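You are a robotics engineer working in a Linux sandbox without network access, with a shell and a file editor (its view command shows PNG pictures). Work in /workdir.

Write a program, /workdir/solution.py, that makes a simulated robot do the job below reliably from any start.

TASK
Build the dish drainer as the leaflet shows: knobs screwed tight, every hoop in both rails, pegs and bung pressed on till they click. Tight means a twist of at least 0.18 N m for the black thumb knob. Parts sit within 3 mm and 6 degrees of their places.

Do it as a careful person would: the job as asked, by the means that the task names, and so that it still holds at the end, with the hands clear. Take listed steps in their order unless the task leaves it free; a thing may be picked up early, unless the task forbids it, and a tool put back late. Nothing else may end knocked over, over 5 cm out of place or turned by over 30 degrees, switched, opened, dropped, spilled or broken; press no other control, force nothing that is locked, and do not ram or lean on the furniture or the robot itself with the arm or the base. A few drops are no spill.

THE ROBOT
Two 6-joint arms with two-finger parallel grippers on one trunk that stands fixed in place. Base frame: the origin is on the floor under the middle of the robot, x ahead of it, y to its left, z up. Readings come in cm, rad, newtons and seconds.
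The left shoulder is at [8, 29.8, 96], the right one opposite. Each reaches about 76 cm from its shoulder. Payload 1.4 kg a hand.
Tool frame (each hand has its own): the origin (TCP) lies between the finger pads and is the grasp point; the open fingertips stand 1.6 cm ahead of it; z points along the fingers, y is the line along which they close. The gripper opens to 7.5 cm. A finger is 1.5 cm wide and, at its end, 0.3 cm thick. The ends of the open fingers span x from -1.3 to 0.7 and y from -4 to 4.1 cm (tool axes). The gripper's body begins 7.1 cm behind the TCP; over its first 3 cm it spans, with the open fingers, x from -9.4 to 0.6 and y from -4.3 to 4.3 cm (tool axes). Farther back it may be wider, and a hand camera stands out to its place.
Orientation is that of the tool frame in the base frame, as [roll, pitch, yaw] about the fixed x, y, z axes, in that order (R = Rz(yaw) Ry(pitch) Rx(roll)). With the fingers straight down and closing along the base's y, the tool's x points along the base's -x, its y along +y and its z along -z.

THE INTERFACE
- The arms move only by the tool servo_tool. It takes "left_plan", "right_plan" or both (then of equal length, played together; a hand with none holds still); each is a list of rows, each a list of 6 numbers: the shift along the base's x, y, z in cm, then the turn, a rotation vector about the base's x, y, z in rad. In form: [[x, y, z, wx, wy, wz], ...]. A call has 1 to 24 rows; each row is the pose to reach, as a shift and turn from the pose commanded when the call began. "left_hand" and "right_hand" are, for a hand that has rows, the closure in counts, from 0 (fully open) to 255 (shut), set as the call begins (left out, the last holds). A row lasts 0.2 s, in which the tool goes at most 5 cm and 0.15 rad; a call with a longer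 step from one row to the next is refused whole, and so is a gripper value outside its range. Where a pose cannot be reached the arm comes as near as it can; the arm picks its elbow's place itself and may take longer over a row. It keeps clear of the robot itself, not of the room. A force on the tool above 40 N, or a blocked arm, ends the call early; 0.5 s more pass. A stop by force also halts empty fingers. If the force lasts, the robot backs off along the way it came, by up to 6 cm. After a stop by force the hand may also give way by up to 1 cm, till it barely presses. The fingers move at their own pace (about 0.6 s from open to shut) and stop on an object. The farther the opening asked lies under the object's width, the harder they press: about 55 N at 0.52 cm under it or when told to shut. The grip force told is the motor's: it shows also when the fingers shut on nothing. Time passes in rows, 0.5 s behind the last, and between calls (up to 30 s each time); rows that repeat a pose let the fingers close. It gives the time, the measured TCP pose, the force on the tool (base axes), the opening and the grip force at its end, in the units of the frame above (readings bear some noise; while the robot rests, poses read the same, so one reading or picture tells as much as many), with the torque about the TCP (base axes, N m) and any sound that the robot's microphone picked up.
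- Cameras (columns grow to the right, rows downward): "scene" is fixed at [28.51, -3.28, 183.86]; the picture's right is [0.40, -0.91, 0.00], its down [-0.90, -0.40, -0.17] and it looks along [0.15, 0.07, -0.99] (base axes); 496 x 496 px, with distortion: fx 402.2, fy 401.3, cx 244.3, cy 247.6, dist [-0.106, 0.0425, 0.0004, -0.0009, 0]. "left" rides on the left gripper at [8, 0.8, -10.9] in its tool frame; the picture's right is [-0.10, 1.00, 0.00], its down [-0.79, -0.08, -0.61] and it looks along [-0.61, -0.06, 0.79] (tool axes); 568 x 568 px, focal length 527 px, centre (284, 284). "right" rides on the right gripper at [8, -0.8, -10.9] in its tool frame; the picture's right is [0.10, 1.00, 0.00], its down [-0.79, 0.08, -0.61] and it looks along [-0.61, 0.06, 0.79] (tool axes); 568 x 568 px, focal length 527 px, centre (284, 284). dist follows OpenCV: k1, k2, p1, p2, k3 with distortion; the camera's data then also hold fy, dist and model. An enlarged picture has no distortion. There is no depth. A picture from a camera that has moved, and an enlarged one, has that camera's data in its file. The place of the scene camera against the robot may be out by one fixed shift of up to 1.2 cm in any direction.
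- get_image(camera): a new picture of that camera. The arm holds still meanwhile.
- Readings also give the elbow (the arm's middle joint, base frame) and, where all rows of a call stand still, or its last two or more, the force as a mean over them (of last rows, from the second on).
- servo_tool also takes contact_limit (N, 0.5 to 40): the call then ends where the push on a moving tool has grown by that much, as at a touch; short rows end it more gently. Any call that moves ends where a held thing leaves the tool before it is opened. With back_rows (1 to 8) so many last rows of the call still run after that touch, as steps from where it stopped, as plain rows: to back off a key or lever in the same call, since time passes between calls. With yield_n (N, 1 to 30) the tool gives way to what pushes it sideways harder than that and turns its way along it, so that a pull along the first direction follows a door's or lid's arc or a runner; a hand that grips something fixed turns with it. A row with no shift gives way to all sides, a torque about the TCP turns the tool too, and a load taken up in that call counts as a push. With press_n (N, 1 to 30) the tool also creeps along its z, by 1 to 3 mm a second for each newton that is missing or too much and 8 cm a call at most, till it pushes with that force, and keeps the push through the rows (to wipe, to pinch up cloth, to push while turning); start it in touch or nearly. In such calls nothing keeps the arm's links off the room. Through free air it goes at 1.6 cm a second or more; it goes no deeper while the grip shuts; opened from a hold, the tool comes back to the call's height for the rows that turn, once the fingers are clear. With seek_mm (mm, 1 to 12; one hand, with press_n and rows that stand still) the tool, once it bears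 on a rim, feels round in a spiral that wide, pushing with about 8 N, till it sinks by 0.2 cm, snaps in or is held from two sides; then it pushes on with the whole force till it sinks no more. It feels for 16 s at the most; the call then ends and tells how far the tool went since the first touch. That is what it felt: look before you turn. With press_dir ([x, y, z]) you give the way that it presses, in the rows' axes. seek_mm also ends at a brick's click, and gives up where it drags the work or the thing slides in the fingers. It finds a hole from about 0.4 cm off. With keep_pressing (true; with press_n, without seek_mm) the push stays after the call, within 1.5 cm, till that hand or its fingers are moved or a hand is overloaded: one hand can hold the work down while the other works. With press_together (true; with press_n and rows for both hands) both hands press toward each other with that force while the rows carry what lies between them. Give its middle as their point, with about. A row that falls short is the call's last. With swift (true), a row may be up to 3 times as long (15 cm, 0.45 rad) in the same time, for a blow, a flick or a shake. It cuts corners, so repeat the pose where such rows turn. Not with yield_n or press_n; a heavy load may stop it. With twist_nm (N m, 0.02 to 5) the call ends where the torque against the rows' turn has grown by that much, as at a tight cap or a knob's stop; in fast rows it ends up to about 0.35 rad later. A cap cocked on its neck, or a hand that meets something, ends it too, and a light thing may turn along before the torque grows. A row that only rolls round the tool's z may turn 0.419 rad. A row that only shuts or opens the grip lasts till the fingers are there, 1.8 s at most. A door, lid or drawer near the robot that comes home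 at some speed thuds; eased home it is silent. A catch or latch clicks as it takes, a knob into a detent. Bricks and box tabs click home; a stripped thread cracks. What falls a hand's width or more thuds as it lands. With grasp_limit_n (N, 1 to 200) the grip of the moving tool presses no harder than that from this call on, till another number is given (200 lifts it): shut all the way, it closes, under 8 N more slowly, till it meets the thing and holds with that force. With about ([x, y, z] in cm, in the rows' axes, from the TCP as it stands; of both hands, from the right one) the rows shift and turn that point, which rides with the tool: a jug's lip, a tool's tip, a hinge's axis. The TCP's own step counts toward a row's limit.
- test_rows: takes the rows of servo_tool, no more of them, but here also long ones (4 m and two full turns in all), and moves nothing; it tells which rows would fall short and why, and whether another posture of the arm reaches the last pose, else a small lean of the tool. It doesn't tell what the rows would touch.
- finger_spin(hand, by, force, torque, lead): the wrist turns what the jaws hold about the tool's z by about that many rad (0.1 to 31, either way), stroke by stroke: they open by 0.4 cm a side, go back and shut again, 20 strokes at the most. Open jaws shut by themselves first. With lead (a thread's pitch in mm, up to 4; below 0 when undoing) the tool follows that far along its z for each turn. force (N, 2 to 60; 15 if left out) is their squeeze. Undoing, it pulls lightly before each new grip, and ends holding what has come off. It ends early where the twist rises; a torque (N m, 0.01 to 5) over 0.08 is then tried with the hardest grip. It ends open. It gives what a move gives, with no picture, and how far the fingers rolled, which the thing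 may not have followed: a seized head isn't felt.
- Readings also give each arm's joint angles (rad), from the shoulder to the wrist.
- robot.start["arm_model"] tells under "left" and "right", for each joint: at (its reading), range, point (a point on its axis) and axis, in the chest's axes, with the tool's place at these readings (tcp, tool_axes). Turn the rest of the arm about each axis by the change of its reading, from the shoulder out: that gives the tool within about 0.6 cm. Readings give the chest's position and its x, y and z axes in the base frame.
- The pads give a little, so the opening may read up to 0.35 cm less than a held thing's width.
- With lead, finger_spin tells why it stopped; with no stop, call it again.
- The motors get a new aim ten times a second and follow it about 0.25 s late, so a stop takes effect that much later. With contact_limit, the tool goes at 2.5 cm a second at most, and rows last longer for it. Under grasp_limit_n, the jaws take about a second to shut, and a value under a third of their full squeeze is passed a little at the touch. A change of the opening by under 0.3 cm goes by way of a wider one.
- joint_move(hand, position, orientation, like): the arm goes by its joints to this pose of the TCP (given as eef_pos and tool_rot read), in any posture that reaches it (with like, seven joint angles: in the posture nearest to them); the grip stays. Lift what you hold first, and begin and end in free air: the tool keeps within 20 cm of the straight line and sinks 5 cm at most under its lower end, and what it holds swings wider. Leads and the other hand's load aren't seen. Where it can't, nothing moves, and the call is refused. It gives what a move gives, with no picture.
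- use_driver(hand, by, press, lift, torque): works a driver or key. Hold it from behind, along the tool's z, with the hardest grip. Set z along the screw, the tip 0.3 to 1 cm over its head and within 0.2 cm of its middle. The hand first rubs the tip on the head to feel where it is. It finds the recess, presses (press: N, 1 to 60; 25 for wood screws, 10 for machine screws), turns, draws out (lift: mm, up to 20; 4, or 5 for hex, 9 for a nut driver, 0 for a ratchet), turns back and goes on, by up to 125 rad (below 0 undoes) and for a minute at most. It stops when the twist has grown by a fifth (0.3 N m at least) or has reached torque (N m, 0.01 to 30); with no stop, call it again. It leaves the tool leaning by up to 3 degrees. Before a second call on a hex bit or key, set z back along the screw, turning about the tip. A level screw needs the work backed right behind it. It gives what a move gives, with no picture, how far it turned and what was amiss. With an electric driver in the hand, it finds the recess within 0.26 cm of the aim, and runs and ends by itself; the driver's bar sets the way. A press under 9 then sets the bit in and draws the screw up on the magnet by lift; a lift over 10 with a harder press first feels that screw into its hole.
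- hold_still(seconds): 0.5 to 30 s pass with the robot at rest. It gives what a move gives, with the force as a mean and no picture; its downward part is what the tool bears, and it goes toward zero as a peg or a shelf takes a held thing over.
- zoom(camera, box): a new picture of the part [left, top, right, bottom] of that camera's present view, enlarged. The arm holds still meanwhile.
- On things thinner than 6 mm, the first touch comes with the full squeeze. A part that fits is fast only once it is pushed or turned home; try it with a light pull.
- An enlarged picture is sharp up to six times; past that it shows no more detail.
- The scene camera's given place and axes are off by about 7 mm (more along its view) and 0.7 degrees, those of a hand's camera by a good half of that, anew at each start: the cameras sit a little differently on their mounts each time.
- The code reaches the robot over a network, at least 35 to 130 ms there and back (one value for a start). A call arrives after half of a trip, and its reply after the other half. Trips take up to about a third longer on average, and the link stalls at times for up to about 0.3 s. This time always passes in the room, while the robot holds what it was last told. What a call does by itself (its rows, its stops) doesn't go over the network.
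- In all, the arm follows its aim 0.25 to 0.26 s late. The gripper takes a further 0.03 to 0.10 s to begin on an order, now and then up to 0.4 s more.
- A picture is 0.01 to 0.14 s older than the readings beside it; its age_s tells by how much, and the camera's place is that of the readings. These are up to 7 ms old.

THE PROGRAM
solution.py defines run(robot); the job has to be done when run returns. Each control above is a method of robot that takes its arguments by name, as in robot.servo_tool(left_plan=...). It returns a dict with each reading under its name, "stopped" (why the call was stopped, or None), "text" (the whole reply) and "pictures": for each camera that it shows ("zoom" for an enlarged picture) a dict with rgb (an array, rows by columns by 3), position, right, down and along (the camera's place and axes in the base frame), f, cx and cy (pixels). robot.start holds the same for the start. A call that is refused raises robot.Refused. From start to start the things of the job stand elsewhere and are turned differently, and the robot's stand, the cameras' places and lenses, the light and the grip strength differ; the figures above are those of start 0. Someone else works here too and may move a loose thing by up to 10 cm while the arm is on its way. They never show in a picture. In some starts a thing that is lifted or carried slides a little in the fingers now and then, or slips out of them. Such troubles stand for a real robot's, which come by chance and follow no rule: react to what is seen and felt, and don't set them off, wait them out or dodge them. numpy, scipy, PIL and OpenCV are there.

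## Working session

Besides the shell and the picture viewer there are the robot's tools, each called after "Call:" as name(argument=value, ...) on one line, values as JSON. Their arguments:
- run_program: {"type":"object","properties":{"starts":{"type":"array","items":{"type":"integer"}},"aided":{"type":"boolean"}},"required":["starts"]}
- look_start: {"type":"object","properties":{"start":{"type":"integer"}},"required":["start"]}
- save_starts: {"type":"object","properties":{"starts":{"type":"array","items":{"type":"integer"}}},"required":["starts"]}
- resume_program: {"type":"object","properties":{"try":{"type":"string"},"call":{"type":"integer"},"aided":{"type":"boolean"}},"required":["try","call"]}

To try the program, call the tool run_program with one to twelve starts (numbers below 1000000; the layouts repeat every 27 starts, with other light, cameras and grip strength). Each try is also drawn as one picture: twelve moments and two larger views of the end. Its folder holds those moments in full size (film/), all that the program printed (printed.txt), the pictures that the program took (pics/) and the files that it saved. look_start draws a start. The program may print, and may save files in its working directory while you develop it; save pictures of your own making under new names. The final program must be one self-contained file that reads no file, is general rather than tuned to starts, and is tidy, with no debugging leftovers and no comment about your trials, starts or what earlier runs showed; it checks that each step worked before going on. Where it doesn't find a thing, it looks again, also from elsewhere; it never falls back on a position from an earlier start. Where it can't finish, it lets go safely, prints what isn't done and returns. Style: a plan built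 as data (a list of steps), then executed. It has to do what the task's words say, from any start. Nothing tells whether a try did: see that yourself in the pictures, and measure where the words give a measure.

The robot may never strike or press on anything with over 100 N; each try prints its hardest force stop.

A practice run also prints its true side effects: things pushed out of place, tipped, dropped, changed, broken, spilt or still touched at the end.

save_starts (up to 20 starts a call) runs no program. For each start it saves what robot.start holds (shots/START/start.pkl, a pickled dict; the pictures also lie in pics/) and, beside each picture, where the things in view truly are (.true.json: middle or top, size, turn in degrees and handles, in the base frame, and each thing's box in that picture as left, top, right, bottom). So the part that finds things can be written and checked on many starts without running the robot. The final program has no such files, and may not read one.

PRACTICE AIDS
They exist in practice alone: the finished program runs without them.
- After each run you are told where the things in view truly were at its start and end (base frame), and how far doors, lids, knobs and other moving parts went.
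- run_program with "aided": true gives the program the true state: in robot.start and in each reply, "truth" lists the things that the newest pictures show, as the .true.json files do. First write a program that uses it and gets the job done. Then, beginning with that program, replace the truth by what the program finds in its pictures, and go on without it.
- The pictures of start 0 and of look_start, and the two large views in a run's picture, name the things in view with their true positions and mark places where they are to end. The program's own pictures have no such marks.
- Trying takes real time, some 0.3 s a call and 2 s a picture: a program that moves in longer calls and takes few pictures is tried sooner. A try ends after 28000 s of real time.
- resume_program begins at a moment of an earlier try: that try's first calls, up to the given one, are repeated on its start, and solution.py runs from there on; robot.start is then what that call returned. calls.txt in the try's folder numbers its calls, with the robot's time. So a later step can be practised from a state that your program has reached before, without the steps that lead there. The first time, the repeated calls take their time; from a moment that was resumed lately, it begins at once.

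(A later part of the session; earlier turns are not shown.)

```bash
cd /workdir && cat src/f_handling.py
```

```text
# ---------------------------------------------------------------- handling

HOVER = 4.5
FOOTPRINT = Shape([block((-HALF_WIDTH, HALF_WIDTH), (-HALF_LENGTH, HALF_LENGTH), (-1, RIM))])
PROBE = Shape([lathe([(0.5, 0), (0.5, 1.5)])])
Move = namedtuple("Move", "cost arm grip opening start end")


class Handler(Bench):
    """Looks at loose things closely, picks them up and puts them down."""

    def nearest_arm(self, point):
        return min(self.arms, key=lambda arm: norm(point[:2] - arm.chain.foot[:2]))

    def loose(self, part=None):
        return [thing for thing in self.things if thing.shape not in (BASE, STAND)
                and not thing.mounted and part in (None, thing.shape)]

    def close_view(self, points, distance, bodies, unlike=None):
        """A slanting view from a hand that shows the most of the points, unlike another view."""
        middle = points.mean(0)
        arm = self.nearest_arm(middle)
        self.call_on(arm)
        if arm.opening < OPEN - 0.3:
            arm.set_opening(OPEN)

        def merit(tool):
            view = arm.foresight(tool)
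            shown = (view.shows(points, 25) & self.in_sight(view, points, bodies)).mean()
            slant = min(angle(view.eye - middle, Z), 50 * DEG)
            apart = min(angle(view.eye - middle, unlike.eye - middle), 60 * DEG) if unlike else 0
            return 3 * shown + slant + 2 * apart - 0.15 * norm(arm.angles(tool) - arm.angles(arm.aim))

        for farther in (0, 5, 10, 20):
            options = self.viewpoints(arm, [middle], distance + farther, 20)
            if options:
                self.travel(arm, max(options, key=merit))
                return arm.look()
        raise Trouble("there is no place to look from")

    def lose(self, thing):
        """Forgets where a thing was, looks for it afresh and ends the present attempt."""
        self.things.remove(thing)
        self.survey(thing.middle)
        raise Trouble(f"the {thing.shape.name} was not where it had been")

    def readings(self, thing, view):
        """Matches for a thing round its last place: lying flat, and leaning on something."""
        part, bodies = thing.shape, self.bodies(thing)
        flat = self.spot(part, view, grid(thing.middle, 2.4, 2.4, 0.3), bodies)
        best = max(flat, default=Match(0.0, thing.pose, view))
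        leaning = [self.match(part, thing.pose, view, bodies, 0.3, 0.15)]
        if max(best, *leaning).likeness < 0.75 or not best.upright:
            upright = max((found for found in flat if found.upright), default=best)
            guesses = [thing.pose, best.pose] + [upright.pose] * (upright is not best)
            for guess, axis in itertools.product(guesses, circle(1, 0, count=6)):
                tilt = turn(axis * min(0.55 / part.leverage[0], 0.45), apply(guess, part.middle))
                leaning.append(self.match(part, tilt @ guess, view, bodies, 0.3, 0.2))
        leaning = [self.match(part, found.pose, view, bodies, 0.1, 0.1) for found in sorted(leaning)[-6:]]
        matches = flat + [found._replace(leaning=True) for found in leaning]
        best = max(matches)
        if best.likeness < (0.8 if part.colour else 0.5):
            elsewhere = [found for found in self.spot(part, view, grid(thing.middle, 12, 12, 0.5), bodies, 6, 0.1)
                         if found.likeness > best.likeness + 0.05 and found.evidence > 0.7 * best.evidence
                         and self.vacant(part, found.pose, thing)]
            if elsewhere:
                return [max(elsewhere)]
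        return matches

    def cross_check(self, thing, firsts, seconds):
        """Of the readings in two views, the way of lying that fits both best."""
        part, bodies = thing.shape, self.bodies(thing)

        def seen_like(found, anchor):
            shift = apply(anchor.pose, part.middle) - apply(found.pose, part.middle)
            again = self.match(part, pose(shift) @ found.pose, anchor.view, bodies, 0.35, 0.02 + 0.05 * found.leaning)
            return again._replace(leaning=found.leaning)

        pairs = []
        for found in sorted(firsts)[-10:] + sorted(seconds)[-10:]:
            first = seen_like(seen_like(found, max(seconds)), max(firsts))
            pairs.append((first, seen_like(first, max(seconds))))
        return max(pairs, key=lambda pair: pair[0].evidence + pair[1].evidence)[1]

    def examine(self, thing):
        """Finds out just how a thing lies; unless it plainly stands upright, from two sides."""
        part, view, earlier = thing.shape, None, None
        for _ in range(4):
            before = thing.middle
            view = self.close_view(apply(thing.pose, part.inner), 20 + 1.2 * part.radius, self.bodies(thing), view)
            matches = self.readings(thing, view)
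            found = max(matches)
            if found.likeness < 0.4:
                continue
            moved = norm(apply(found.pose, part.middle) - before) > 2.4
            if earlier and not moved:
                found = self.cross_check(thing, earlier, matches)
            thing.pose, thing.leaning = found.pose, found.leaning
            if not moved and (earlier or found.upright and found.likeness > 0.6):
                return
            earlier = matches
        self.lose(thing)

    def track(self, thing, view, slack):
        """Follows a thing as the hand comes nearer."""
        if thing.mounted:
            self.track_base(view, apply(inv(self.base.pose), thing.pose[:3, 3]))
        lean, bodies = slack / 2 if thing.leaning else 0.015, self.bodies(thing)
        found = self.match(thing.shape, thing.pose, view, bodies, slack, lean)
        if found.likeness < 0.6:
            rough = self.match(thing.shape, thing.pose, view, bodies, 3 * slack, lean)
            other = self.match(thing.shape, rough.pose, view, bodies, slack, lean)
            if other.likeness > found.likeness + 0.1:
                found = other
        if found.likeness > 0.25:
            thing.pose = found.pose
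        elif self.in_sight(view, apply(thing.pose, thing.shape.inner), bodies).mean() > 0.3 and not thing.mounted:
            raise Trouble(f"the {thing.shape.name} has moved")

    def reach(self, arm, thing, grip, poses, opening, rise=HOVER, ignore=()):
        """Of some poses of a thing, the one where a grip is easiest, and its cost."""
        hand, options = whole_hand(round(opening, 1)), []
        for T in poses:
            tool = T @ grip.tool
            if tool[2, 2] > -0.25 or (hand.corners @ tool[2, :3]).min() + tool[2, 3] < self.table + 0.1:
                continue
            if (room := arm.room(tool)) > 0.06 and (room := min(room, arm.room(raised(tool, rise)))) > 0.06:
                options.append((0.3 / room + 0.2 * abs(arm.angles(tool)[5]), T, tool))
        best = (np.inf, None)
        for cost, T, tool in sorted(options, key=lambda option: option[0]):
            if cost < best[0] - 0.3 and self.floor_gap(hand, tool) > 0.1 and self.gap(hand, tool, ignore, 0.3) > 0.25:
                gap = min(self.gap(hand, backed(tool, h), ignore) for h in (0, 1.5, 3, HOVER))
                if gap > 0.25 and min(self.wrist_gap(arm, raised(tool, h)) for h in (0, rise)) > 1.0:
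                    sights = apply(T, [grip.point, grip.point * [1, 1, 0.2]])
                    cost += 1 / gap + 2 * hidden((tool @ arm.mount)[:3, 3], sights, self.bodies(thing, self.base)).sum()
                    best = min(best, (cost, T), key=lambda option: option[0])
        return best

    def holds(self, thing, grips, arms):
        """Moves without an end: the ways in which a thing can be gripped where it lies, best first."""
        part, found = thing.shape, []
        gap = self.floor_gap(part, thing.pose)
        starts = part.alike(raised(thing.pose, -max(gap, -0.4) if gap < 0.3 else 0))
        for grip, arm in itertools.product(grips, arms):
            for opening in (min(grip.width + 2.0, OPEN), grip.width + 1.0):
                cost, start = self.reach(arm, thing, grip, starts, opening)
                if start is not None:
                    found.append(Move(grip.cost + cost, arm, grip, opening, pose(thing.pose[:3, 3], start[:3, :3]), None))
                    break
        return sorted(found, key=lambda move: move.cost)

    def plan_move(self, thing, holds, ends, rise=HOVER):
        """The best move that takes a thing, by one of some holds, to one of some poses; or None."""
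        best = None
        for hold in holds:
            if best and hold.cost > best.cost - 1:
                break
            cost, end = self.reach(hold.arm, thing, hold.grip, ends, hold.grip.width + 1.0, rise, [thing])
            if end is not None and (not best or hold.cost + cost < best.cost):
                best = hold._replace(cost=hold.cost + cost, end=end)
        return best

    def grasp(self, thing, move):
        arm, grip = move.arm, move.grip
        thing.pose = move.start
        self.call_on(arm)
        arm.set_opening(move.opening)
        self.travel(arm, backed(thing.pose @ grip.tool, HOVER))
        self.track(thing, arm.look(), 0.25)
        tool = thing.pose @ grip.tool
        arm.play([backed(tool, HOVER)] * 2 + between(backed(tool, HOVER), backed(tool, 0.3), 0.5), rest=3)
        self.track(thing, arm.look(), 0.1)
        arm.line(thing.pose @ grip.tool, 0.2, rest=1)
        arm.set_opening(0)
        hold = inv(arm.tool) @ thing.pose
        point = apply(hold, grip.point)
        hold = pose(-Y * point[1]) @ turn(swing((hold @ grip.tool)[:3, 1], Y), point) @ hold
        arm.held, arm.hold, arm.grip = thing, hold, grip
        if not arm.gripping:
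            raise Trouble(f"the fingers missed the {thing.shape.name}")

    def pick(self, thing, move):
        self.grasp(thing, move)
        move.arm.line(raised(move.arm.tool, HOVER), 0.4 if thing.shape is HOOP else 0.8)

    def check_hold(self, arm, view):
        """Measures where the held thing is in the fingers; tells whether it was seen."""
        thing, tool = arm.held, arm.tool
        if not arm.gripping:
            raise Trouble(f"the {thing.shape.name} has slipped out")
        frame = tool @ pose(apply(arm.hold, arm.grip.point))
        sway = 8 if thing.shape is HOOP else 1
        spread = np.array([0.04, 0.02, 0.04, 0.1 * sway, 0.4, 0.1])
        found = None
        for wide in (1, [8, 1, 8, 4, 12, 2], [20, 2, 20, 5, 30, 4]):
            other = fit(thing.shape, tool @ arm.hold, [view], spread * wide, self.bodies(thing), frame)
            if not found or other.support > found.support + 0.06 + 5 / (found.count + 1):
                found = other
        if found.support < 0.25 and found.count > 30:
            return False
        thing.pose, arm.hold = found.pose, inv(tool) @ found.pose
        return True

    def let_go(self, arm):
        thing, arm.held = arm.held, None
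        if not thing.mounted:
            thing.pose = arm.tool @ arm.hold
        arm.set_opening(min(arm.grip.width + 1.0, OPEN))
        arm.line(backed(arm.aim, HOVER), 0.6, rest=2)

    def put_down(self, arm, end):
        """Sets the held thing down by sight or, if it is not seen, by touch."""
        self.travel(arm, raised(end @ inv(arm.hold), 3.0))
        if self.check_hold(arm, arm.look()):
            tool = end @ inv(arm.hold)
            near = raised(tool, 0.6)
            arm.play(between(arm.aim, near, 0.6) + between(near, raised(tool, -0.15), 0.2), rest=1)
        else:
            arm.press(3, rest=15)
        self.let_go(arm)

    def free_places(self, thing, rotation, near, within, keep_out=()):
        """Places with room round them, nearest first: for each, the poses that fit there."""
        part, standing = thing.shape, thing.shape.standing(rotation)
        low, high = self.mat.points[:, :2].min(0) - [0, 15], self.mat.points[:, :2].max(0) + [0, 16]
        footprint = apply(standing, part.inner[::len(part.inner) // 20 + 1] / 0.75 - part.middle / 3)
        footprint = (footprint[:, None] + circle(1.0, 0, count=4)).reshape(-1, 3)
        turns = [turn(Z * yaw * DEG) for yaw in range(0, 360, 15)]
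        footprints = np.vstack([apply(T, footprint) for T in turns])
        places, taken = self.on_ground(grid(near, within, within, 1.5)), []
        places = places[((places[:, :2] > low) & (places[:, :2] < high)).all(1)]
        for place in places[np.argsort(norm(places[:, :2] - near[:2], axis=1))]:
            if any(norm(place - other) < 4 for other in taken) or self.gap(PROBE, pose(place), [thing]) < 2.0:
                continue
            under = self.on_ground(footprints + place)
            fine = (under[:, 2] == place[2]) & ((under[:, :2] > low) & (under[:, :2] < high)).all(1)
            for solid in keep_out:
                fine &= solid.distance(footprints + place) > 0
            poses = [pose(place) @ T @ standing for T in itertools.compress(turns, fine.reshape(len(turns), -1).all(1))]
            poses = [T for T in poses if self.gap(part, T, [thing], 2.0) == 2.0]
            if poses:
                taken.append(place)
                yield poses + [T @ turn(Z * np.pi) for T in poses if rotation[2, 2] < 0.999]

    def carry(self, thing, holds, places):
        """Takes a thing to the first of some places that it can be taken to; tells whether there was one."""
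        for ends in itertools.islice(places, 16 if holds else 0):
            if move := self.plan_move(thing, holds, ends):
                self.pick(thing, move)
                self.put_down(move.arm, move.end)
                return True
        return False

    def can_right(self, arm, thing, T):
        """Whether a thing that lay so could be gripped steeply enough to be stood up."""
        return any(self.reach(arm, thing, grip, [T, T @ turn(Z * np.pi)], grip.width + 1, ignore=[thing])[0] < np.inf
                   for grip in thing.shape.grips if 40 < abs(grip.pitch) < 55)

    def set_aside(self, thing, keep_out=()):
        """Moves a thing to a handy place, upright if that can be done, else a step toward it."""
        part, arm = thing.shape, self.nearest_arm(thing.middle)
        tilt, holds = angle(thing.pose[:3, 2], Z), self.holds(thing, part.grips, self.arms)
        for rest in part.rests:
            new_tilt = angle(rest[:3, 2], Z)
            if new_tilt > tilt + 0.6:
                break
            for rotation in [rest[:3, :3]] + (part.leans if new_tilt < 0.1 < tilt - 0.5 else []):
                places = (ends for ends in self.free_places(thing, rotation, arm.chain.foot + 36 * X, 36, keep_out)
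                          if new_tilt < tilt - 0.3 or norm(apply(ends[0], part.middle) - thing.middle) > 2)
                if 1 < new_tilt < 2:
                    places = ([T for T in ends if self.can_right(arm, thing, T)] for ends in places)
                if self.carry(thing, holds, places):
                    return True
        return False

    def shift(self, thing, keep_out=()):
        """Sets a thing aside or, if it is hemmed in, one of its neighbours."""
        if self.set_aside(thing, keep_out):
            return
        around = lathe([(15, 0), (15, 200)], *thing.middle[:2])
        for other in sorted(self.in_lane(around, self.loose()), key=lambda other: norm(other.middle - thing.middle)):
            if other is not thing and other.shape is not HOOP:
                self.examine(other)
                if self.set_aside(other, [*keep_out, around]):
                    return
        raise Trouble(f"the {thing.shape.name} cannot be gripped where it lies")

    def lane(self, shape, T, way):
        """The room that a shape sweeps on its way, with some to spare."""
        points = apply(T, shape.corners)
        points = points[ConvexHull(points).vertices, None] + np.r_[circle(2.2, -1, count=8), circle(2.2, 20, count=8)]
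        return Solid(np.r_[points, points + way].reshape(-1, 3))

    def in_lane(self, lane, things):
        return [thing for thing in things if lane.distance(apply(thing.pose, thing.shape.points)).min() < 0]

    def working_place(self):
        """Where the base should stand so that a hand can turn straight above each stud."""
        base = self.base.pose
        front = self.mat.points[:, 0].min()

        def cost(goal):
            way = goal - base[:3, 3]
            lane = self.lane(FOOTPRINT, base, way)
            studs = apply(base, [(*stud, 0) for stud in STUDS]) + way
            far = max(min(norm((stud - arm.frames(arm.aim)[0, :3, 3])[:2]) for arm in self.arms) for stud in studs)
            overhang = front + 0.5 - (apply(base, [(*post, 0) for post in STUDS + PINS]) + way)[:, 0].min()
            cramped = 17.5 - abs(studs[:, 1] - self.all_of(STAND)[0].middle[1]).min()
            return (0.3 * max(far - 43.5, 0) ** 2 + 2 * max(overhang, 0) ** 2 + 0.2 * max(overhang + 3, 0)
                    + 0.25 * max(cramped, 0) + 0.15 * norm(way) + min(norm(way), 0.7) + len(self.in_lane(lane, self.loose()))
                    + 99 * len(self.in_lane(lane, self.all_of(STAND))))

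        return min(grid(base[:3, 3] - 10 * X, 12, 18, 1.0), key=cost)

    def rim_grip(self, way):
        """The arm and the grip for sliding the base, where the pull runs through its middle."""
        base = self.base.pose
        half = np.array([HALF_WIDTH, HALF_LENGTH]) - 0.2
        point = (way @ base[:3, :3])[:2]
        across = np.argmax(abs(point) / half)
        point *= half[across] / abs(point[across])
        options = []
        for aside, yaw, roll, arm in itertools.product((0, -2, 2, -4, 4), (0, 180), (0, -7, 7), self.arms):
            at = point.copy()
            at[1 - across] = np.clip(at[1 - across] + aside, 3 - half[1 - across], half[1 - across] - 3)
            for grip in pinches((*at, RIM - 0.4), 0.4, 0.25, abs(aside) + abs(roll), yaw + 90 - 90 * across, roll)[22:27]:
                cost, _ = self.reach(arm, self.base, grip, [base], 2.4)
                if cost < np.inf and arm.room(pose(way) @ base @ grip.tool) > 0.1:
                    lane = self.lane(whole_hand(2.4), base @ grip.tool, way)
                    options.append((cost + grip.cost + 3 * len(self.in_lane(lane, self.loose())), arm, grip, lane))
        if not options:
            raise Trouble("the rim of the base is out of reach")
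        return min(options, key=lambda option: option[0])[1:]

    def pull_base(self, arm, grip, way):
        self.call_on(arm)
        arm.set_opening(2.4)
        self.travel(arm, raised(self.base.pose @ grip.tool, HOVER))
        self.track_base(arm.look(), grip.point, 3.0)
        tool = self.base.pose @ grip.tool
        arm.line(raised(tool, 1.0), 0.7, rest=2)
        arm.line(tool, 0.3, rest=2)
        arm.set_opening(0)
        if not 0.15 < arm.opening < 0.8:
            raise Trouble("the fingers missed the rim")
        end = pose(way) @ tool
        for force in (3, 4.5, 6, 8):
            left = (end[:3, 3] - arm.tool[:3, 3]) @ unit(way)
            if left > 0.6:
                path = between(pose(-left * unit(way)) @ end, end, 0.6)
                arm.play([arm.pushing(T, force * unit(way)) for T in path], rest=2)
        arm.line(arm.tool, 0.6)
        self.shift_base(pose((arm.tool - tool)[:3, 3]) @ self.base.pose)
        self.level_base()
        arm.set_opening(2.0)
        arm.line(raised(arm.aim, HOVER))

    def track_base(self, view, point, doubt=1.0):
        """Measures the base against the hand, most exactly round a point of the base."""
        shape, bodies = self.assembly()
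        base = self.base.pose
        about = apply(base, point)
        guess = turn(swing(base[:3, 2], Z), about) @ base
        spread = np.array([0.12 * doubt, 0.12 * doubt, 0.08 + 0.04 * doubt, 0.4, 0.4, 0.3 * doubt])
        frame = pose(about, guess[:3, :3])
        found = fit(shape, guess, [view], spread, bodies, frame)
        if found.support < 0.7:
            others = [fit(shape, guess @ pose(Y * along), [view], (0.6, 0.25, *spread[2:5], 2), bodies, frame)
                      for along in (-1.5, -1, -0.5, 0, 0.5, 1, 1.5)]
            other = fit(shape, max(others, key=lambda each: each.support).pose, [view], spread, bodies, frame)
            if other.support > found.support + 0.04:
                found = other
        if found.support < 0.35:
            raise Trouble("the base has moved")
        self.shift_base(found.pose)

    def check_base(self):
        """Finds the base again, by hand or else with the fixed camera."""
        for _ in range(2):
            if self.refind_base(self.close_view(apply(self.base.pose, BASE.skin[::9]), 38, [])):
                return
            self.call_on(None)
            self.refind_base(self.scene_view(apply(self.base.pose, circle(32, 0))))
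        raise Trouble("the base is not to be found")

    def clear_way(self, way):
        """Sets aside what the base or the hand would run into; returns the arm and its grip."""
        lanes = [self.lane(FOOTPRINT, self.base.pose, way)]
        for _ in range(20):
            blocking = self.in_lane(lanes[0], self.loose())
            if not blocking:
                arm, grip, lane = self.rim_grip(way)
                lanes[1:] = [lane]
                blocking = self.in_lane(lane, self.loose())
                if not blocking:
                    return arm, grip
            thing = max(blocking, key=lambda thing: thing.shape.radius)
            self.examine(thing)
            if any(self.in_lane(lane, [thing]) for lane in lanes):
                self.shift(thing, lanes)
        raise Trouble("the way of the base cannot be cleared")

    def bring_base_near(self):
        for _ in range(3):
            way = self.working_place() - self.base.pose[:3, 3]
            if norm(way) < 1.2:
                return
            self.pull_base(*self.clear_way(way), way)
            self.check_base()
```

```bash
cd /workdir && cat src/g_building.py; cat dev/harness.py build.py
```

```text
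# ---------------------------------------------------------------- building

# A seat is a part's place on the base. At entry above it the part meets its guides with
# its feet (points of the part); it is then laid down, screwed or clicked on.
Seat = namedtuple("Seat", "part pose entry fasten feet", defaults=([(0, 0, 0)],))
RAIL_TOP = FLOOR + 2.0
SEATS = (
    [Seat(RAIL, pose((x, 5.5, FLOOR), rot(Z * 90 * DEG)), STUD_TOP - FLOOR, "lay", [11.5 * X, -11.5 * X])
     for x in (5, -5)]
    + [Seat(KNOB, pose((*stud, RAIL_TOP)), STUD_TOP - RAIL_TOP, "screw") for stud in STUDS]
    + [Seat(BUNG, pose((*DRAIN, DRAIN_TOP - 0.86)), 0.86, "click")]
    + [Seat(HOOP, pose((0, 5.5 + y, FLOOR)), 2.0, "lay", [5 * X, -5 * X]) for y in HOOP_HOLES]
    + [Seat(CUP, pose((*RING, FLOOR)), RING_TOP - FLOOR, "lay")]
    + [Seat(DIVIDER, pose((*RING, FLOOR + 0.2)), 7.8, "lay")]
    + [Seat(PEG, pose((*pin, FLOOR)), PIN_TOP - FLOOR, "click") for pin in PINS]
)
KNOB_CLEARANCE = 0.4  # the hand turns a knob as if it stood this much higher, clear of the rail
TIGHT = 0.42  # N m as read, which includes the friction of the wrist
STEEPEST = {"lay": 23, "screw": 0, "click": 15}  # the most pitch, in degrees, of a grip that mounts a part
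SEATED = {"lay": 0.4, "screw": 0.25, "click": 0.25}  # the most that a seated part may seem to stand proud


class Builder(Handler):
    """Puts the parts on the base."""

    def find_bench(self):
        self.furniture["unseen"] = block((18, 150), (-150, 150), (0, 88))
        self.call_on(None)
        self.find_base()
        self.find_mat()
        self.find_leaflet()

    def calibrate_arms(self):
        for arm in self.arms:
            self.call_on(arm)
            self.calibrate(arm)

    def plan_mount(self, thing, seat):
        place = self.base.pose @ seat.pose
        arms = [self.nearest_arm(place[:3, 3])] if seat.fasten == "screw" else self.arms
        grips = [grip for grip in seat.part.grips if abs(grip.pitch) <= STEEPEST[seat.fasten]]
        return self.plan_move(thing, self.holds(thing, grips, arms), seat.part.alike(place), seat.entry + 3)

    def relay_places(self, thing, seat):
        """Free places between the arms from which a thing could be mounted."""
        middle = min(apply(self.base.pose, np.outer(np.arange(-15, 16), Y)), key=lambda point: abs(point[1]))
        for ends in itertools.islice(self.free_places(thing, np.eye(3), middle, 18), 24):
            now, thing.pose = thing.pose, ends[0]
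            move = self.plan_mount(thing, seat)
            thing.pose = now
            if move:
                yield ends

    def fetch(self, seat):
        """Picks up a part in a grip that can mount it, first putting it where that is possible."""
        arm = self.nearest_arm((self.base.pose @ seat.pose)[:3, 3])
        for _ in range(6):
            thing = min(self.loose(seat.part), key=lambda thing: norm((thing.middle - arm.chain.foot)[:2]))
            self.examine(thing)
            if move := self.plan_mount(thing, seat):
                self.pick(thing, move)
                return move
            holds = [] if self.nearest_arm(thing.middle) is arm else self.holds(thing, seat.part.grips, self.arms)
            if not self.carry(thing, holds, self.relay_places(thing, seat)):
                self.shift(thing)
        raise Trouble(f"the {seat.part.name} cannot be gripped as it has to be")

    def above(self, arm, seat, height):
        """The tool's pose that holds the part so high above its seat."""
        return self.base.pose @ raised(seat.pose, height) @ inv(arm.hold)

    def standoff(self, arm, seat):
        """Where the feet of the held part are, seen from their places."""
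        return apply(inv(self.base.pose @ seat.pose) @ arm.tool @ arm.hold, seat.feet) - seat.feet

    def sight(self, arm, seat, doubt=1.0):
        """Measures the held part and the base in one picture; returns the part's height."""
        view = arm.look()
        if not self.check_hold(arm, view) and not arm.held.mounted:
            raise Trouble(f"the {seat.part.name} is not seen in the fingers")
        self.track_base(view, seat.pose[:3, 3], doubt)
        return self.standoff(arm, seat)[:, 2].max()

    def enter(self, arm, seat):
        """Tries to get the part onto its guides; tells whether it went."""
        if seat.fasten == "click":
            return self.snap(arm, 22, seek_mm=4) or self.sight(arm, seat) < seat.entry - 0.5
        arm.line(self.above(arm, seat, seat.entry - 0.8), 0.3, rest=1)
        return self.standoff(arm, seat)[:, 2].max() < seat.entry - 0.35

    def insert(self, arm, seat):
        """Brings the held part over its seat and onto its guides."""
        if seat.fasten == "screw":
            seat = self.stroke(arm, seat)[0]
        self.travel(arm, self.above(arm, seat, seat.entry + 3))
        self.sight(arm, seat, 2.0)
        if norm(rotvec(arm.hold @ arm.grip.tool)) > 15 * DEG:
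            raise Trouble(f"the {seat.part.name} has turned in the fingers")
        for _ in range(5):
            arm.line(self.above(arm, seat, seat.entry + 0.7), 0.5, rest=3)
            self.sight(arm, seat)
            arm.line(self.above(arm, seat, seat.entry + 0.3), 0.2, rest=3)
            if self.enter(arm, seat):
                arm.held.mounted = True
                return
        raise Trouble(f"the {seat.part.name} does not go in")

    def lay(self, arm, seat):
        arm.line(self.above(arm, seat, -0.1), 0.3)
        for force, options in ((3, {}), (8, {}), (10, {"seek_mm": 3})):
            arm.press(force, **options)
            if self.sight(arm, seat) < 0.2:
                return
        arm.held.mounted = False
        raise Trouble(f"the {seat.part.name} does not go down")

    def snap(self, arm, force, **options):
        """Presses; tells whether a click was heard."""
        self.link.heard = ""
        arm.press(force, **options)
        return "snap" in self.link.heard or "click" in self.link.heard

    def click(self, arm, seat):
        if "snap" in self.link.heard or "click" in self.link.heard:
            return
        if not (self.snap(arm, 30, rest=15) or self.sight(arm, seat) < 0.15):
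            arm.held.mounted = False
            raise Trouble(f"the {seat.part.name} does not click")

    def stroke(self, arm, seat):
        """The longest clockwise row of seats through which the hand can turn a knob."""
        rows, hand = [[]], whole_hand(5.4)
        for yaw in np.arange(0, 4 * np.pi, 0.14):
            turned = seat._replace(pose=seat.pose @ turn(-Z * yaw))
            tool = self.above(arm, turned, 0.2)
            if min(arm.room(tool), arm.room(raised(tool, 4))) > 0.06 and self.gap(hand, tool, [arm.held]) > 0.25:
                rows[-1].append(turned)
            else:
                rows.append([])
        row = max(rows, key=len)
        if len(row) < 5:
            raise Trouble("there is no room to turn the knob")
        return row

    def height(self, thing, seat, view):
        """How far above its seat a part sits on its guides, or None if it is not seen there."""
        self.track_base(view, seat.pose[:3, 3])
        thing.pose = self.base.pose @ seat.pose
        fits = [fit(seat.part, raised(thing.pose, h), [view], (0.04, 0.04, 0.3, 0.7, 0.7, 0.5), self.bodies(thing))
                for h in (0, min(seat.entry, 1.2) / 2)]
        found = fits[int(fits[1].support > fits[0].support + 0.03)]
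        return (inv(thing.pose) @ found.pose)[2, 3] if found.support > 0.35 else None

    def regrip(self, arm, row):
        """Turns the open hand back along a row and takes the knob again; returns the knob's height."""
        arm.set_opening(5.4)
        arm.hold = inv(arm.grip.tool)
        arm.play([self.above(arm, seat, KNOB_CLEARANCE) for seat in row[::2][::-1]], rest=3, swift=True)
        height = self.height(arm.held, row[0], arm.look())
        if height is None:
            raise Trouble("the knob is not on its stud")
        if norm(self.standoff(arm, row[0]) - Z * KNOB_CLEARANCE) > 0.25:
            arm.line(self.above(arm, row[0], KNOB_CLEARANCE), rest=2)
        arm.set_opening(0)
        if not arm.gripping:
            raise Trouble("the fingers missed the knob")
        return height

    def ahead(self, arm, row, height):
        """The tool's poses along what is left of a row."""
        tools = [self.above(arm, seat, height) for seat in row]
        return tools[np.argmin([norm(change(arm.aim, tool)[3:]) for tool in tools]) + 1:]

    def tighten(self, arm, row):
        """Turns on by little until the knob is tight; tells whether the row sufficed."""
        for tool in self.ahead(arm, row, KNOB_CLEARANCE):
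            arm.play([tool], rest=2)
            if arm.read("torque")[2] > TIGHT:
                return True
        return False

    def screw(self, arm, seat):
        """Turns a knob down stroke by stroke; each stroke draws the loose base back to where it stood."""
        anchor = self.base.pose @ seat.pose
        arm.play(self.ahead(arm, self.stroke(arm, seat), 0.2)[:24], twist_nm=0.25)
        arm.hold = inv(arm.grip.tool)
        row = self.stroke(arm, seat)
        for _ in range(500 // len(row)):
            height = self.regrip(arm, row)
            drift = change(anchor, self.base.pose @ seat.pose)[:3] * [1, 1, 0]
            tools = [pose(-np.clip(drift, -0.4, 0.4)) @ tool for tool in self.ahead(arm, row, KNOB_CLEARANCE)]
            if height > 0.2:
                arm.play(tools[1::2], swift=True)
            elif arm.play(tools[:24], twist_nm=0.15) and self.tighten(arm, row):
                return
        raise Trouble("the knob does not get tight")

    def inspect(self, thing, seat, view=None):
        """The height of a part that was left on its guides; a doubtful one is seen from more sides."""
        heights = []
        for k in range(3):
            if k or not view:
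                points = apply(thing.pose, seat.part.inner)
                view = self.close_view(points, 20 + seat.part.radius, self.bodies(thing), view)
            height = self.height(thing, seat, view)
            self.level_base()
            if height is not None:
                heights.append(height)
                if height < SEATED[seat.fasten] or len(heights) > 1:
                    break
        if not heights:
            thing.mounted = False
            raise Trouble(f"the {seat.part.name} is not in its place")
        return heights[-1]

    def occupant(self, seat):
        """The part that an earlier attempt left on a seat, if any."""
        place = (self.base.pose @ seat.pose)[:3, 3]
        return next((thing for thing in self.all_of(seat.part)
                     if thing.mounted and norm((thing.pose[:3, 3] - place)[:2]) < 1.4), None)

    def mount(self, seat):
        if thing := self.occupant(seat):
            height = self.inspect(thing, seat)
            thing.pose = raised(self.base.pose @ seat.pose, height)
            move = self.plan_mount(thing, seat)
            if not move:
                raise Trouble(f"the {seat.part.name} cannot be gripped again")
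            self.grasp(thing, move)
        else:
            move = self.fetch(seat)
        arm, thing, seat = move.arm, move.arm.held, seat._replace(pose=inv(self.base.pose) @ move.end)
        self.link.heard = ""
        if not thing.mounted:
            self.insert(arm, seat)
        getattr(self, seat.fasten)(arm, seat)
        self.let_go(arm)
        if self.inspect(thing, seat, arm.look()) > SEATED[seat.fasten]:
            raise Trouble(f"the {seat.part.name} stands too high")

    def lift_clear(self, arm):
        for _ in range(5):
            higher = (raised if arm.held else backed)(arm.tool, 2.5)
            if arm is self.at_work and self.arm_gap(arm, arm.tool) < 2.0 and arm.room(higher) > 0.02:
                arm.line(higher, 0.6)

    def stow(self, arm):
        """Puts what the hand holds on any free place."""
        thing, grip = arm.held, arm.grip._replace(tool=inv(arm.hold))
        for rest in thing.shape.rests:
            places = self.free_places(thing, rest[:3, :3], arm.chain.foot + 34 * X, 36)
            if thing.shape is HOOP:
                slots = [self.all_of(STAND)[0].pose @ slot for slot in STAND_SLOTS]
                places = itertools.chain(([slot] for slot in slots if self.vacant(HOOP, slot, thing)), places)
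            for ends in itertools.islice(places, 20):
                _, end = self.reach(arm, thing, grip, [T for end in ends for T in thing.shape.alike(end)],
                                    grip.width + 1.0, ignore=[thing])
                if end is not None:
                    return self.put_down(arm, end)
        raise Trouble(f"there is no place for the {thing.shape.name}")

    def free_hands(self):
        """Gets the hands empty and clear; returns the things that they have lost."""
        lost = []
        for arm in self.arms:
            if arm.held and (arm.held.mounted or not arm.gripping):
                if not arm.held.mounted:
                    lost.append(arm.held)
                    T = arm.tool @ arm.hold
                    arm.held.pose = raised(T, -self.floor_gap(arm.held.shape, T))
                arm.held = None
            if not arm.held and arm.read("grasp_force") > 3:
                arm.set_opening(min(arm.opening + 1.0, OPEN))
            self.lift_clear(arm)
            if arm.held:
                self.stow(arm)
        return lost

    def recover(self):
        """Finds out how things stand after a failed attempt."""
        lost = self.free_hands()
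        if self.all_of(STAND):
            self.check_base()
            if self.missing():
                self.survey()
            for thing in lost:
                self.examine(thing)

    def withdraw(self):
        self.free_hands()
        self.call_on(None)

    def attempt(self, step):
        """Carries out a step, trying again after a trouble; tells whether it is done."""
        for tries in range(5):
            try:
                if tries:
                    self.recover()
                step.action(self, *step.arguments)
                return True
            except Trouble as trouble:
                print(f"{step.name}: {trouble}")
        return False


# ---------------------------------------------------------------- the plan

Step = namedtuple("Step", "name action arguments", defaults=((),))
WITHDRAW = Step("take the hands away", Builder.withdraw)
PLAN = [
    Step("find the base and the table", Builder.find_bench),
    Step("calibrate the arms", Builder.calibrate_arms),
    Step("find the parts", Builder.survey),
    Step("bring the base within reach", Builder.bring_base_near),
    *(Step(f"mount {part.name} {number}", Builder.mount, (seat,))
      for part, seats in itertools.groupby(SEATS, key=lambda seat: seat.part)
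      for number, seat in enumerate(seats, 1)),
    WITHDRAW,
]


def run(robot):
    builder = Builder(robot)
    for done, step in enumerate(PLAN):
        if not builder.attempt(step):
            builder.attempt(WITHDRAW)
            print("Not done:", ", ".join(step.name for step in PLAN[done:-1] or [step]))
            return
    print("The dish drainer is built.")

# ================= DEV HARNESS
import pickle as _pk, sys as _sys, time as _time, traceback as _tb
np.set_printoptions(suppress=True,precision=2,linewidth=200)
_D=dict(views=[],fits=[],calls=0,pics=0,log=open('log.txt','w'),moves=[],t=0)
def say(*a): print(f"[{_D['calls']} p{_D['pics']-1} {_D['t']:.0f}s]",*a,file=_D['log'],flush=True)
def _six(v): return np.asarray(v)*[1,1,1,57.3,57.3,57.3]
_call=Link.call
class _Over(Exception): pass
_T0=_time.time()
def _c(self,name,**k):
    if _time.time()-_T0>globals().get('LIMIT',4200): raise _Over()
    try: r=_call(self,name,**k)
    except Trouble as e: say('REFUSED',e);raise
    if name=='joint_move' and (r['time_s']-_D['t']>1.6 or norm(np.subtract(k['position'],r[k['hand']+'_eef_pos']))>.25): say('JM',r['time_s']-_D['t'],np.subtract(r[k['hand']+'_eef_pos'],k['position']))
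    _D['calls']+=1;_D['t']=r.get('time_s',_D['t'])
    for p in r.get('pictures',{}).values(): p['n']=_D['pics'];p['cam']=k.get('camera');_D['pics']+=1
    if r.get('truth') and r.get('pictures'): _D.setdefault('truth',[]).append((_D['calls'],_D['pics']-1,r['truth']))
    L=[l for l in r['text'].split('\n') if l and not l.startswith(('left_','right_','chest','time_s','stops so far')) and 'allow a turn' not in l]
    if r['stopped'] or L and name not in('get_image','zoom'): say('REPLY',name,bool(r['stopped']),L)
    if 'left_eef_pos' in r: _D['moves'].append((_D['calls'],name,{a:b for a,b in k.items() if 'plan' not in a},{a:b for a,b in r.items() if a not in('pictures','text','truth')}))
    return r
Link.call=_c
_vinit=View.__init__
def _v(self,picture,camera,hidden_by=(),balance=1.):
    _vinit(self,picture,camera,hidden_by,balance);self.id=len(_D['views'])
    if 'n' not in picture: return
    _D['views'].append(dict({a:b for a,b in picture.items() if a!='rgb'},camera=camera,balance=balance,hidden=[(s.points if len(s.points)<60 else s.points[::3],T,m) for s,T,m in hidden_by]))
View.__init__=_v
_fit=fit
def _nm(shape): return getattr(shape,'name',None) or next((k for k,v in globals().items() if v is shape),type(shape).__name__)
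def fit(shape,guess,views,spread,bodies=(),frame=None):
    f=_fit(shape,guess,views,spread,bodies,frame)
    _D['fits'].append(dict(shape=_nm(shape),guess=guess,views=[v.id for v in views],spread=spread,frame=frame,pose=f.pose,support=f.support,count=f.count,call=_D['calls'],by=_sys._getframe(1).f_code.co_name,info=f.information))
    say(f"  fit#{len(_D['fits'])-1} {_D['fits'][-1]['by']} {_nm(shape)} s={f.support:.2f} n={f.count} at {f.pose[:3,3]} d={_six(change(guess,f.pose))}")
    return f
def _dump(): _pk.dump({k:_D[k] for k in _D if k!='log'},open('log.pkl','wb'))
def _fmt(a):
    if isinstance(a,Thing): return f"{_nm(a.shape)}@{a.pose[:3,3]} T{angle(a.pose[:3,2],Z)/DEG:.0f}"
    if isinstance(a,Arm): return a.side
    if isinstance(a,View): return f"v{a.id}"
    if isinstance(a,np.ndarray): return str(a[:3,3]) if a.shape==(4,4) else str(a) if a.size<7 else ''
    if isinstance(a,Move): return f"move({a.arm.side} c={a.cost:.1f} g={a.grip.cost:.2f} z0={(a.start@a.grip.tool)[:3,2]} to {a.end[:3,3]} x1={(a.end@a.grip.tool)[:3,0]})"
    if isinstance(a,(str,int,float)): return f"{a:.2f}" if isinstance(a,float) else str(a)
    return getattr(a,'name','')
def _wrap(cls,n):
    f=getattr(cls,n)
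    def g(self,*a,**k):
        say(n.upper(),*map(_fmt,a))
        try: r=f(self,*a,**k)
        except Trouble as e:
            if not hasattr(e,'said'): e.said=1;say('TROUBLE in',n,e)
            raise
        if isinstance(r,(float,bool,np.bool_)): say('  ->',_fmt(r) or r)
        return r
    setattr(cls,n,g)
for _n in 'survey examine grasp put_down let_go set_aside pull_base check_base lose recover inspect tighten stow regrip snap'.split(): _wrap(Builder,_n)
def _around(n):
    f=getattr(Builder,n)
    def g(self,arm,seat,*a):
        if n=='enter': say('   ready',self.standoff(arm,seat).ravel())
        r=f(self,arm,seat,*a)
        say('  ',n,r if n=='enter' else '',self.standoff(arm,seat).ravel(),'hold',_six(change(inv(arm.grip.tool),arm.hold)),'F',arm.read('contact_force'),arm.read('torque')[2],self.link.heard);return r
    setattr(Builder,n,g)
for _n in('sight','enter'): _around(_n)
_att=Builder.attempt
def _a(self,step):
    say('=====',step.name);r=_att(self,step)
    if self.all_of(STAND) and not globals().get('MOCK'): checkpoint(self,step.name);_dump()
    return r
Builder.attempt=_a
_play=Arm.play
def _p(self,*a,**k):
    r=_play(self,*a,**k)
    if _sys._getframe(1).f_code.co_name in('tighten','screw'): say('   turn',k,r,'M',self.read('torque'),'F',self.read('contact_force'),'lag',_six(change(self.order,self.reading))[5].round(1),'j6',self.read('joint angles')[6])
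    return r
Arm.play=_p
_SH={_nm(s):s for s in [BASE,*STOCK]}
def checkpoint(b,name=''):
    s={k:v for k,v in b.__dict__.items() if k not in('at_work','link','arms','things','base','furniture','mat','whole_scene')}
    w=b.whole_scene;th=lambda t:dict(t.__dict__,shape=_nm(t.shape))
    st={k:v for k,v in b.link.robot.start.items() if k!='pictures'};st['pictures']={c:dict(p,rgb=p['rgb'].shape) for c,p in b.link.robot.start['pictures'].items()}
    _pk.dump(dict(s=s,start=st,arms=[{k:v for k,v in a.__dict__.items() if k in('adrift','order','given_mount','errors','balance','friction')} for a in b.arms],things=[th(t) for t in b.things],furn={k:v.points for k,v in b.furniture.items()},mat=b.mat.points,whole=(w.f,w.centre,w.raw.shape,w.camera),calls=_D['calls']),open(f"cp_{_D['calls']}.pkl",'wb'));say('CHECKPOINT',_D['calls'],name)
def restore(cls,robot,data):
    import base64;c=_pk.loads(base64.b64decode(data));now=robot.start;st=c['start']
    for p in st['pictures'].values(): p['rgb']=np.zeros(p['rgb'],np.uint8)
    class R:
        start=st
        def __getattr__(s,n): return getattr(robot,n)
    b=cls(R());b.link.readings=now;b.__dict__.update(c['s']);b.things=[];_D['calls']=c['calls']
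    if 'left_eef_pos' not in now: b.link.call('hold_still',seconds=.5)
    for a,d in zip(b.arms,c['arms']): a.__dict__.update(d)
    for d in c['things']: t=Thing(None,None);t.__dict__.update(d,shape=_SH[d['shape']]);b.things.append(t)
    b.base=b.things[0];b.furniture={k:Solid(v) for k,v in c['furn'].items()};b.mat=Solid(c['mat']);f,ce,sh,cam=c['whole']
    b.whole_scene=View(dict(rgb=np.zeros(sh,np.uint8),f=f,cx=ce[0]+.5,cy=ce[1]+.5),cam)
    return b
_run=run
def run(robot):
    global _T0;t=_T0=_time.time()
    try: _run(robot)
    except Exception: _tb.print_exc(file=_sys.stdout)
    finally: print('calls',_D['calls'],'pics',_D['pics'],'sim',_D['t'],'real',round(_time.time()-t),'cpu',round(_time.process_time()));_dump()
import glob,sys
s=''.join(open(f).read() for f in sorted(glob.glob('/workdir/src/*.py')))
if sys.argv[1:]!=['final']:
    import base64
    s+=''.join('\n'+(f'STATE={base64.b64encode(open(f,"rb").read())}' if f.endswith('.pkl') else open(f).read()) for f in sys.argv[1:])+open('/workdir/dev/harness.py').read()
open('/workdir/solution.py','w').write(s.rstrip()+'\n');compile(s,'s','exec')
```

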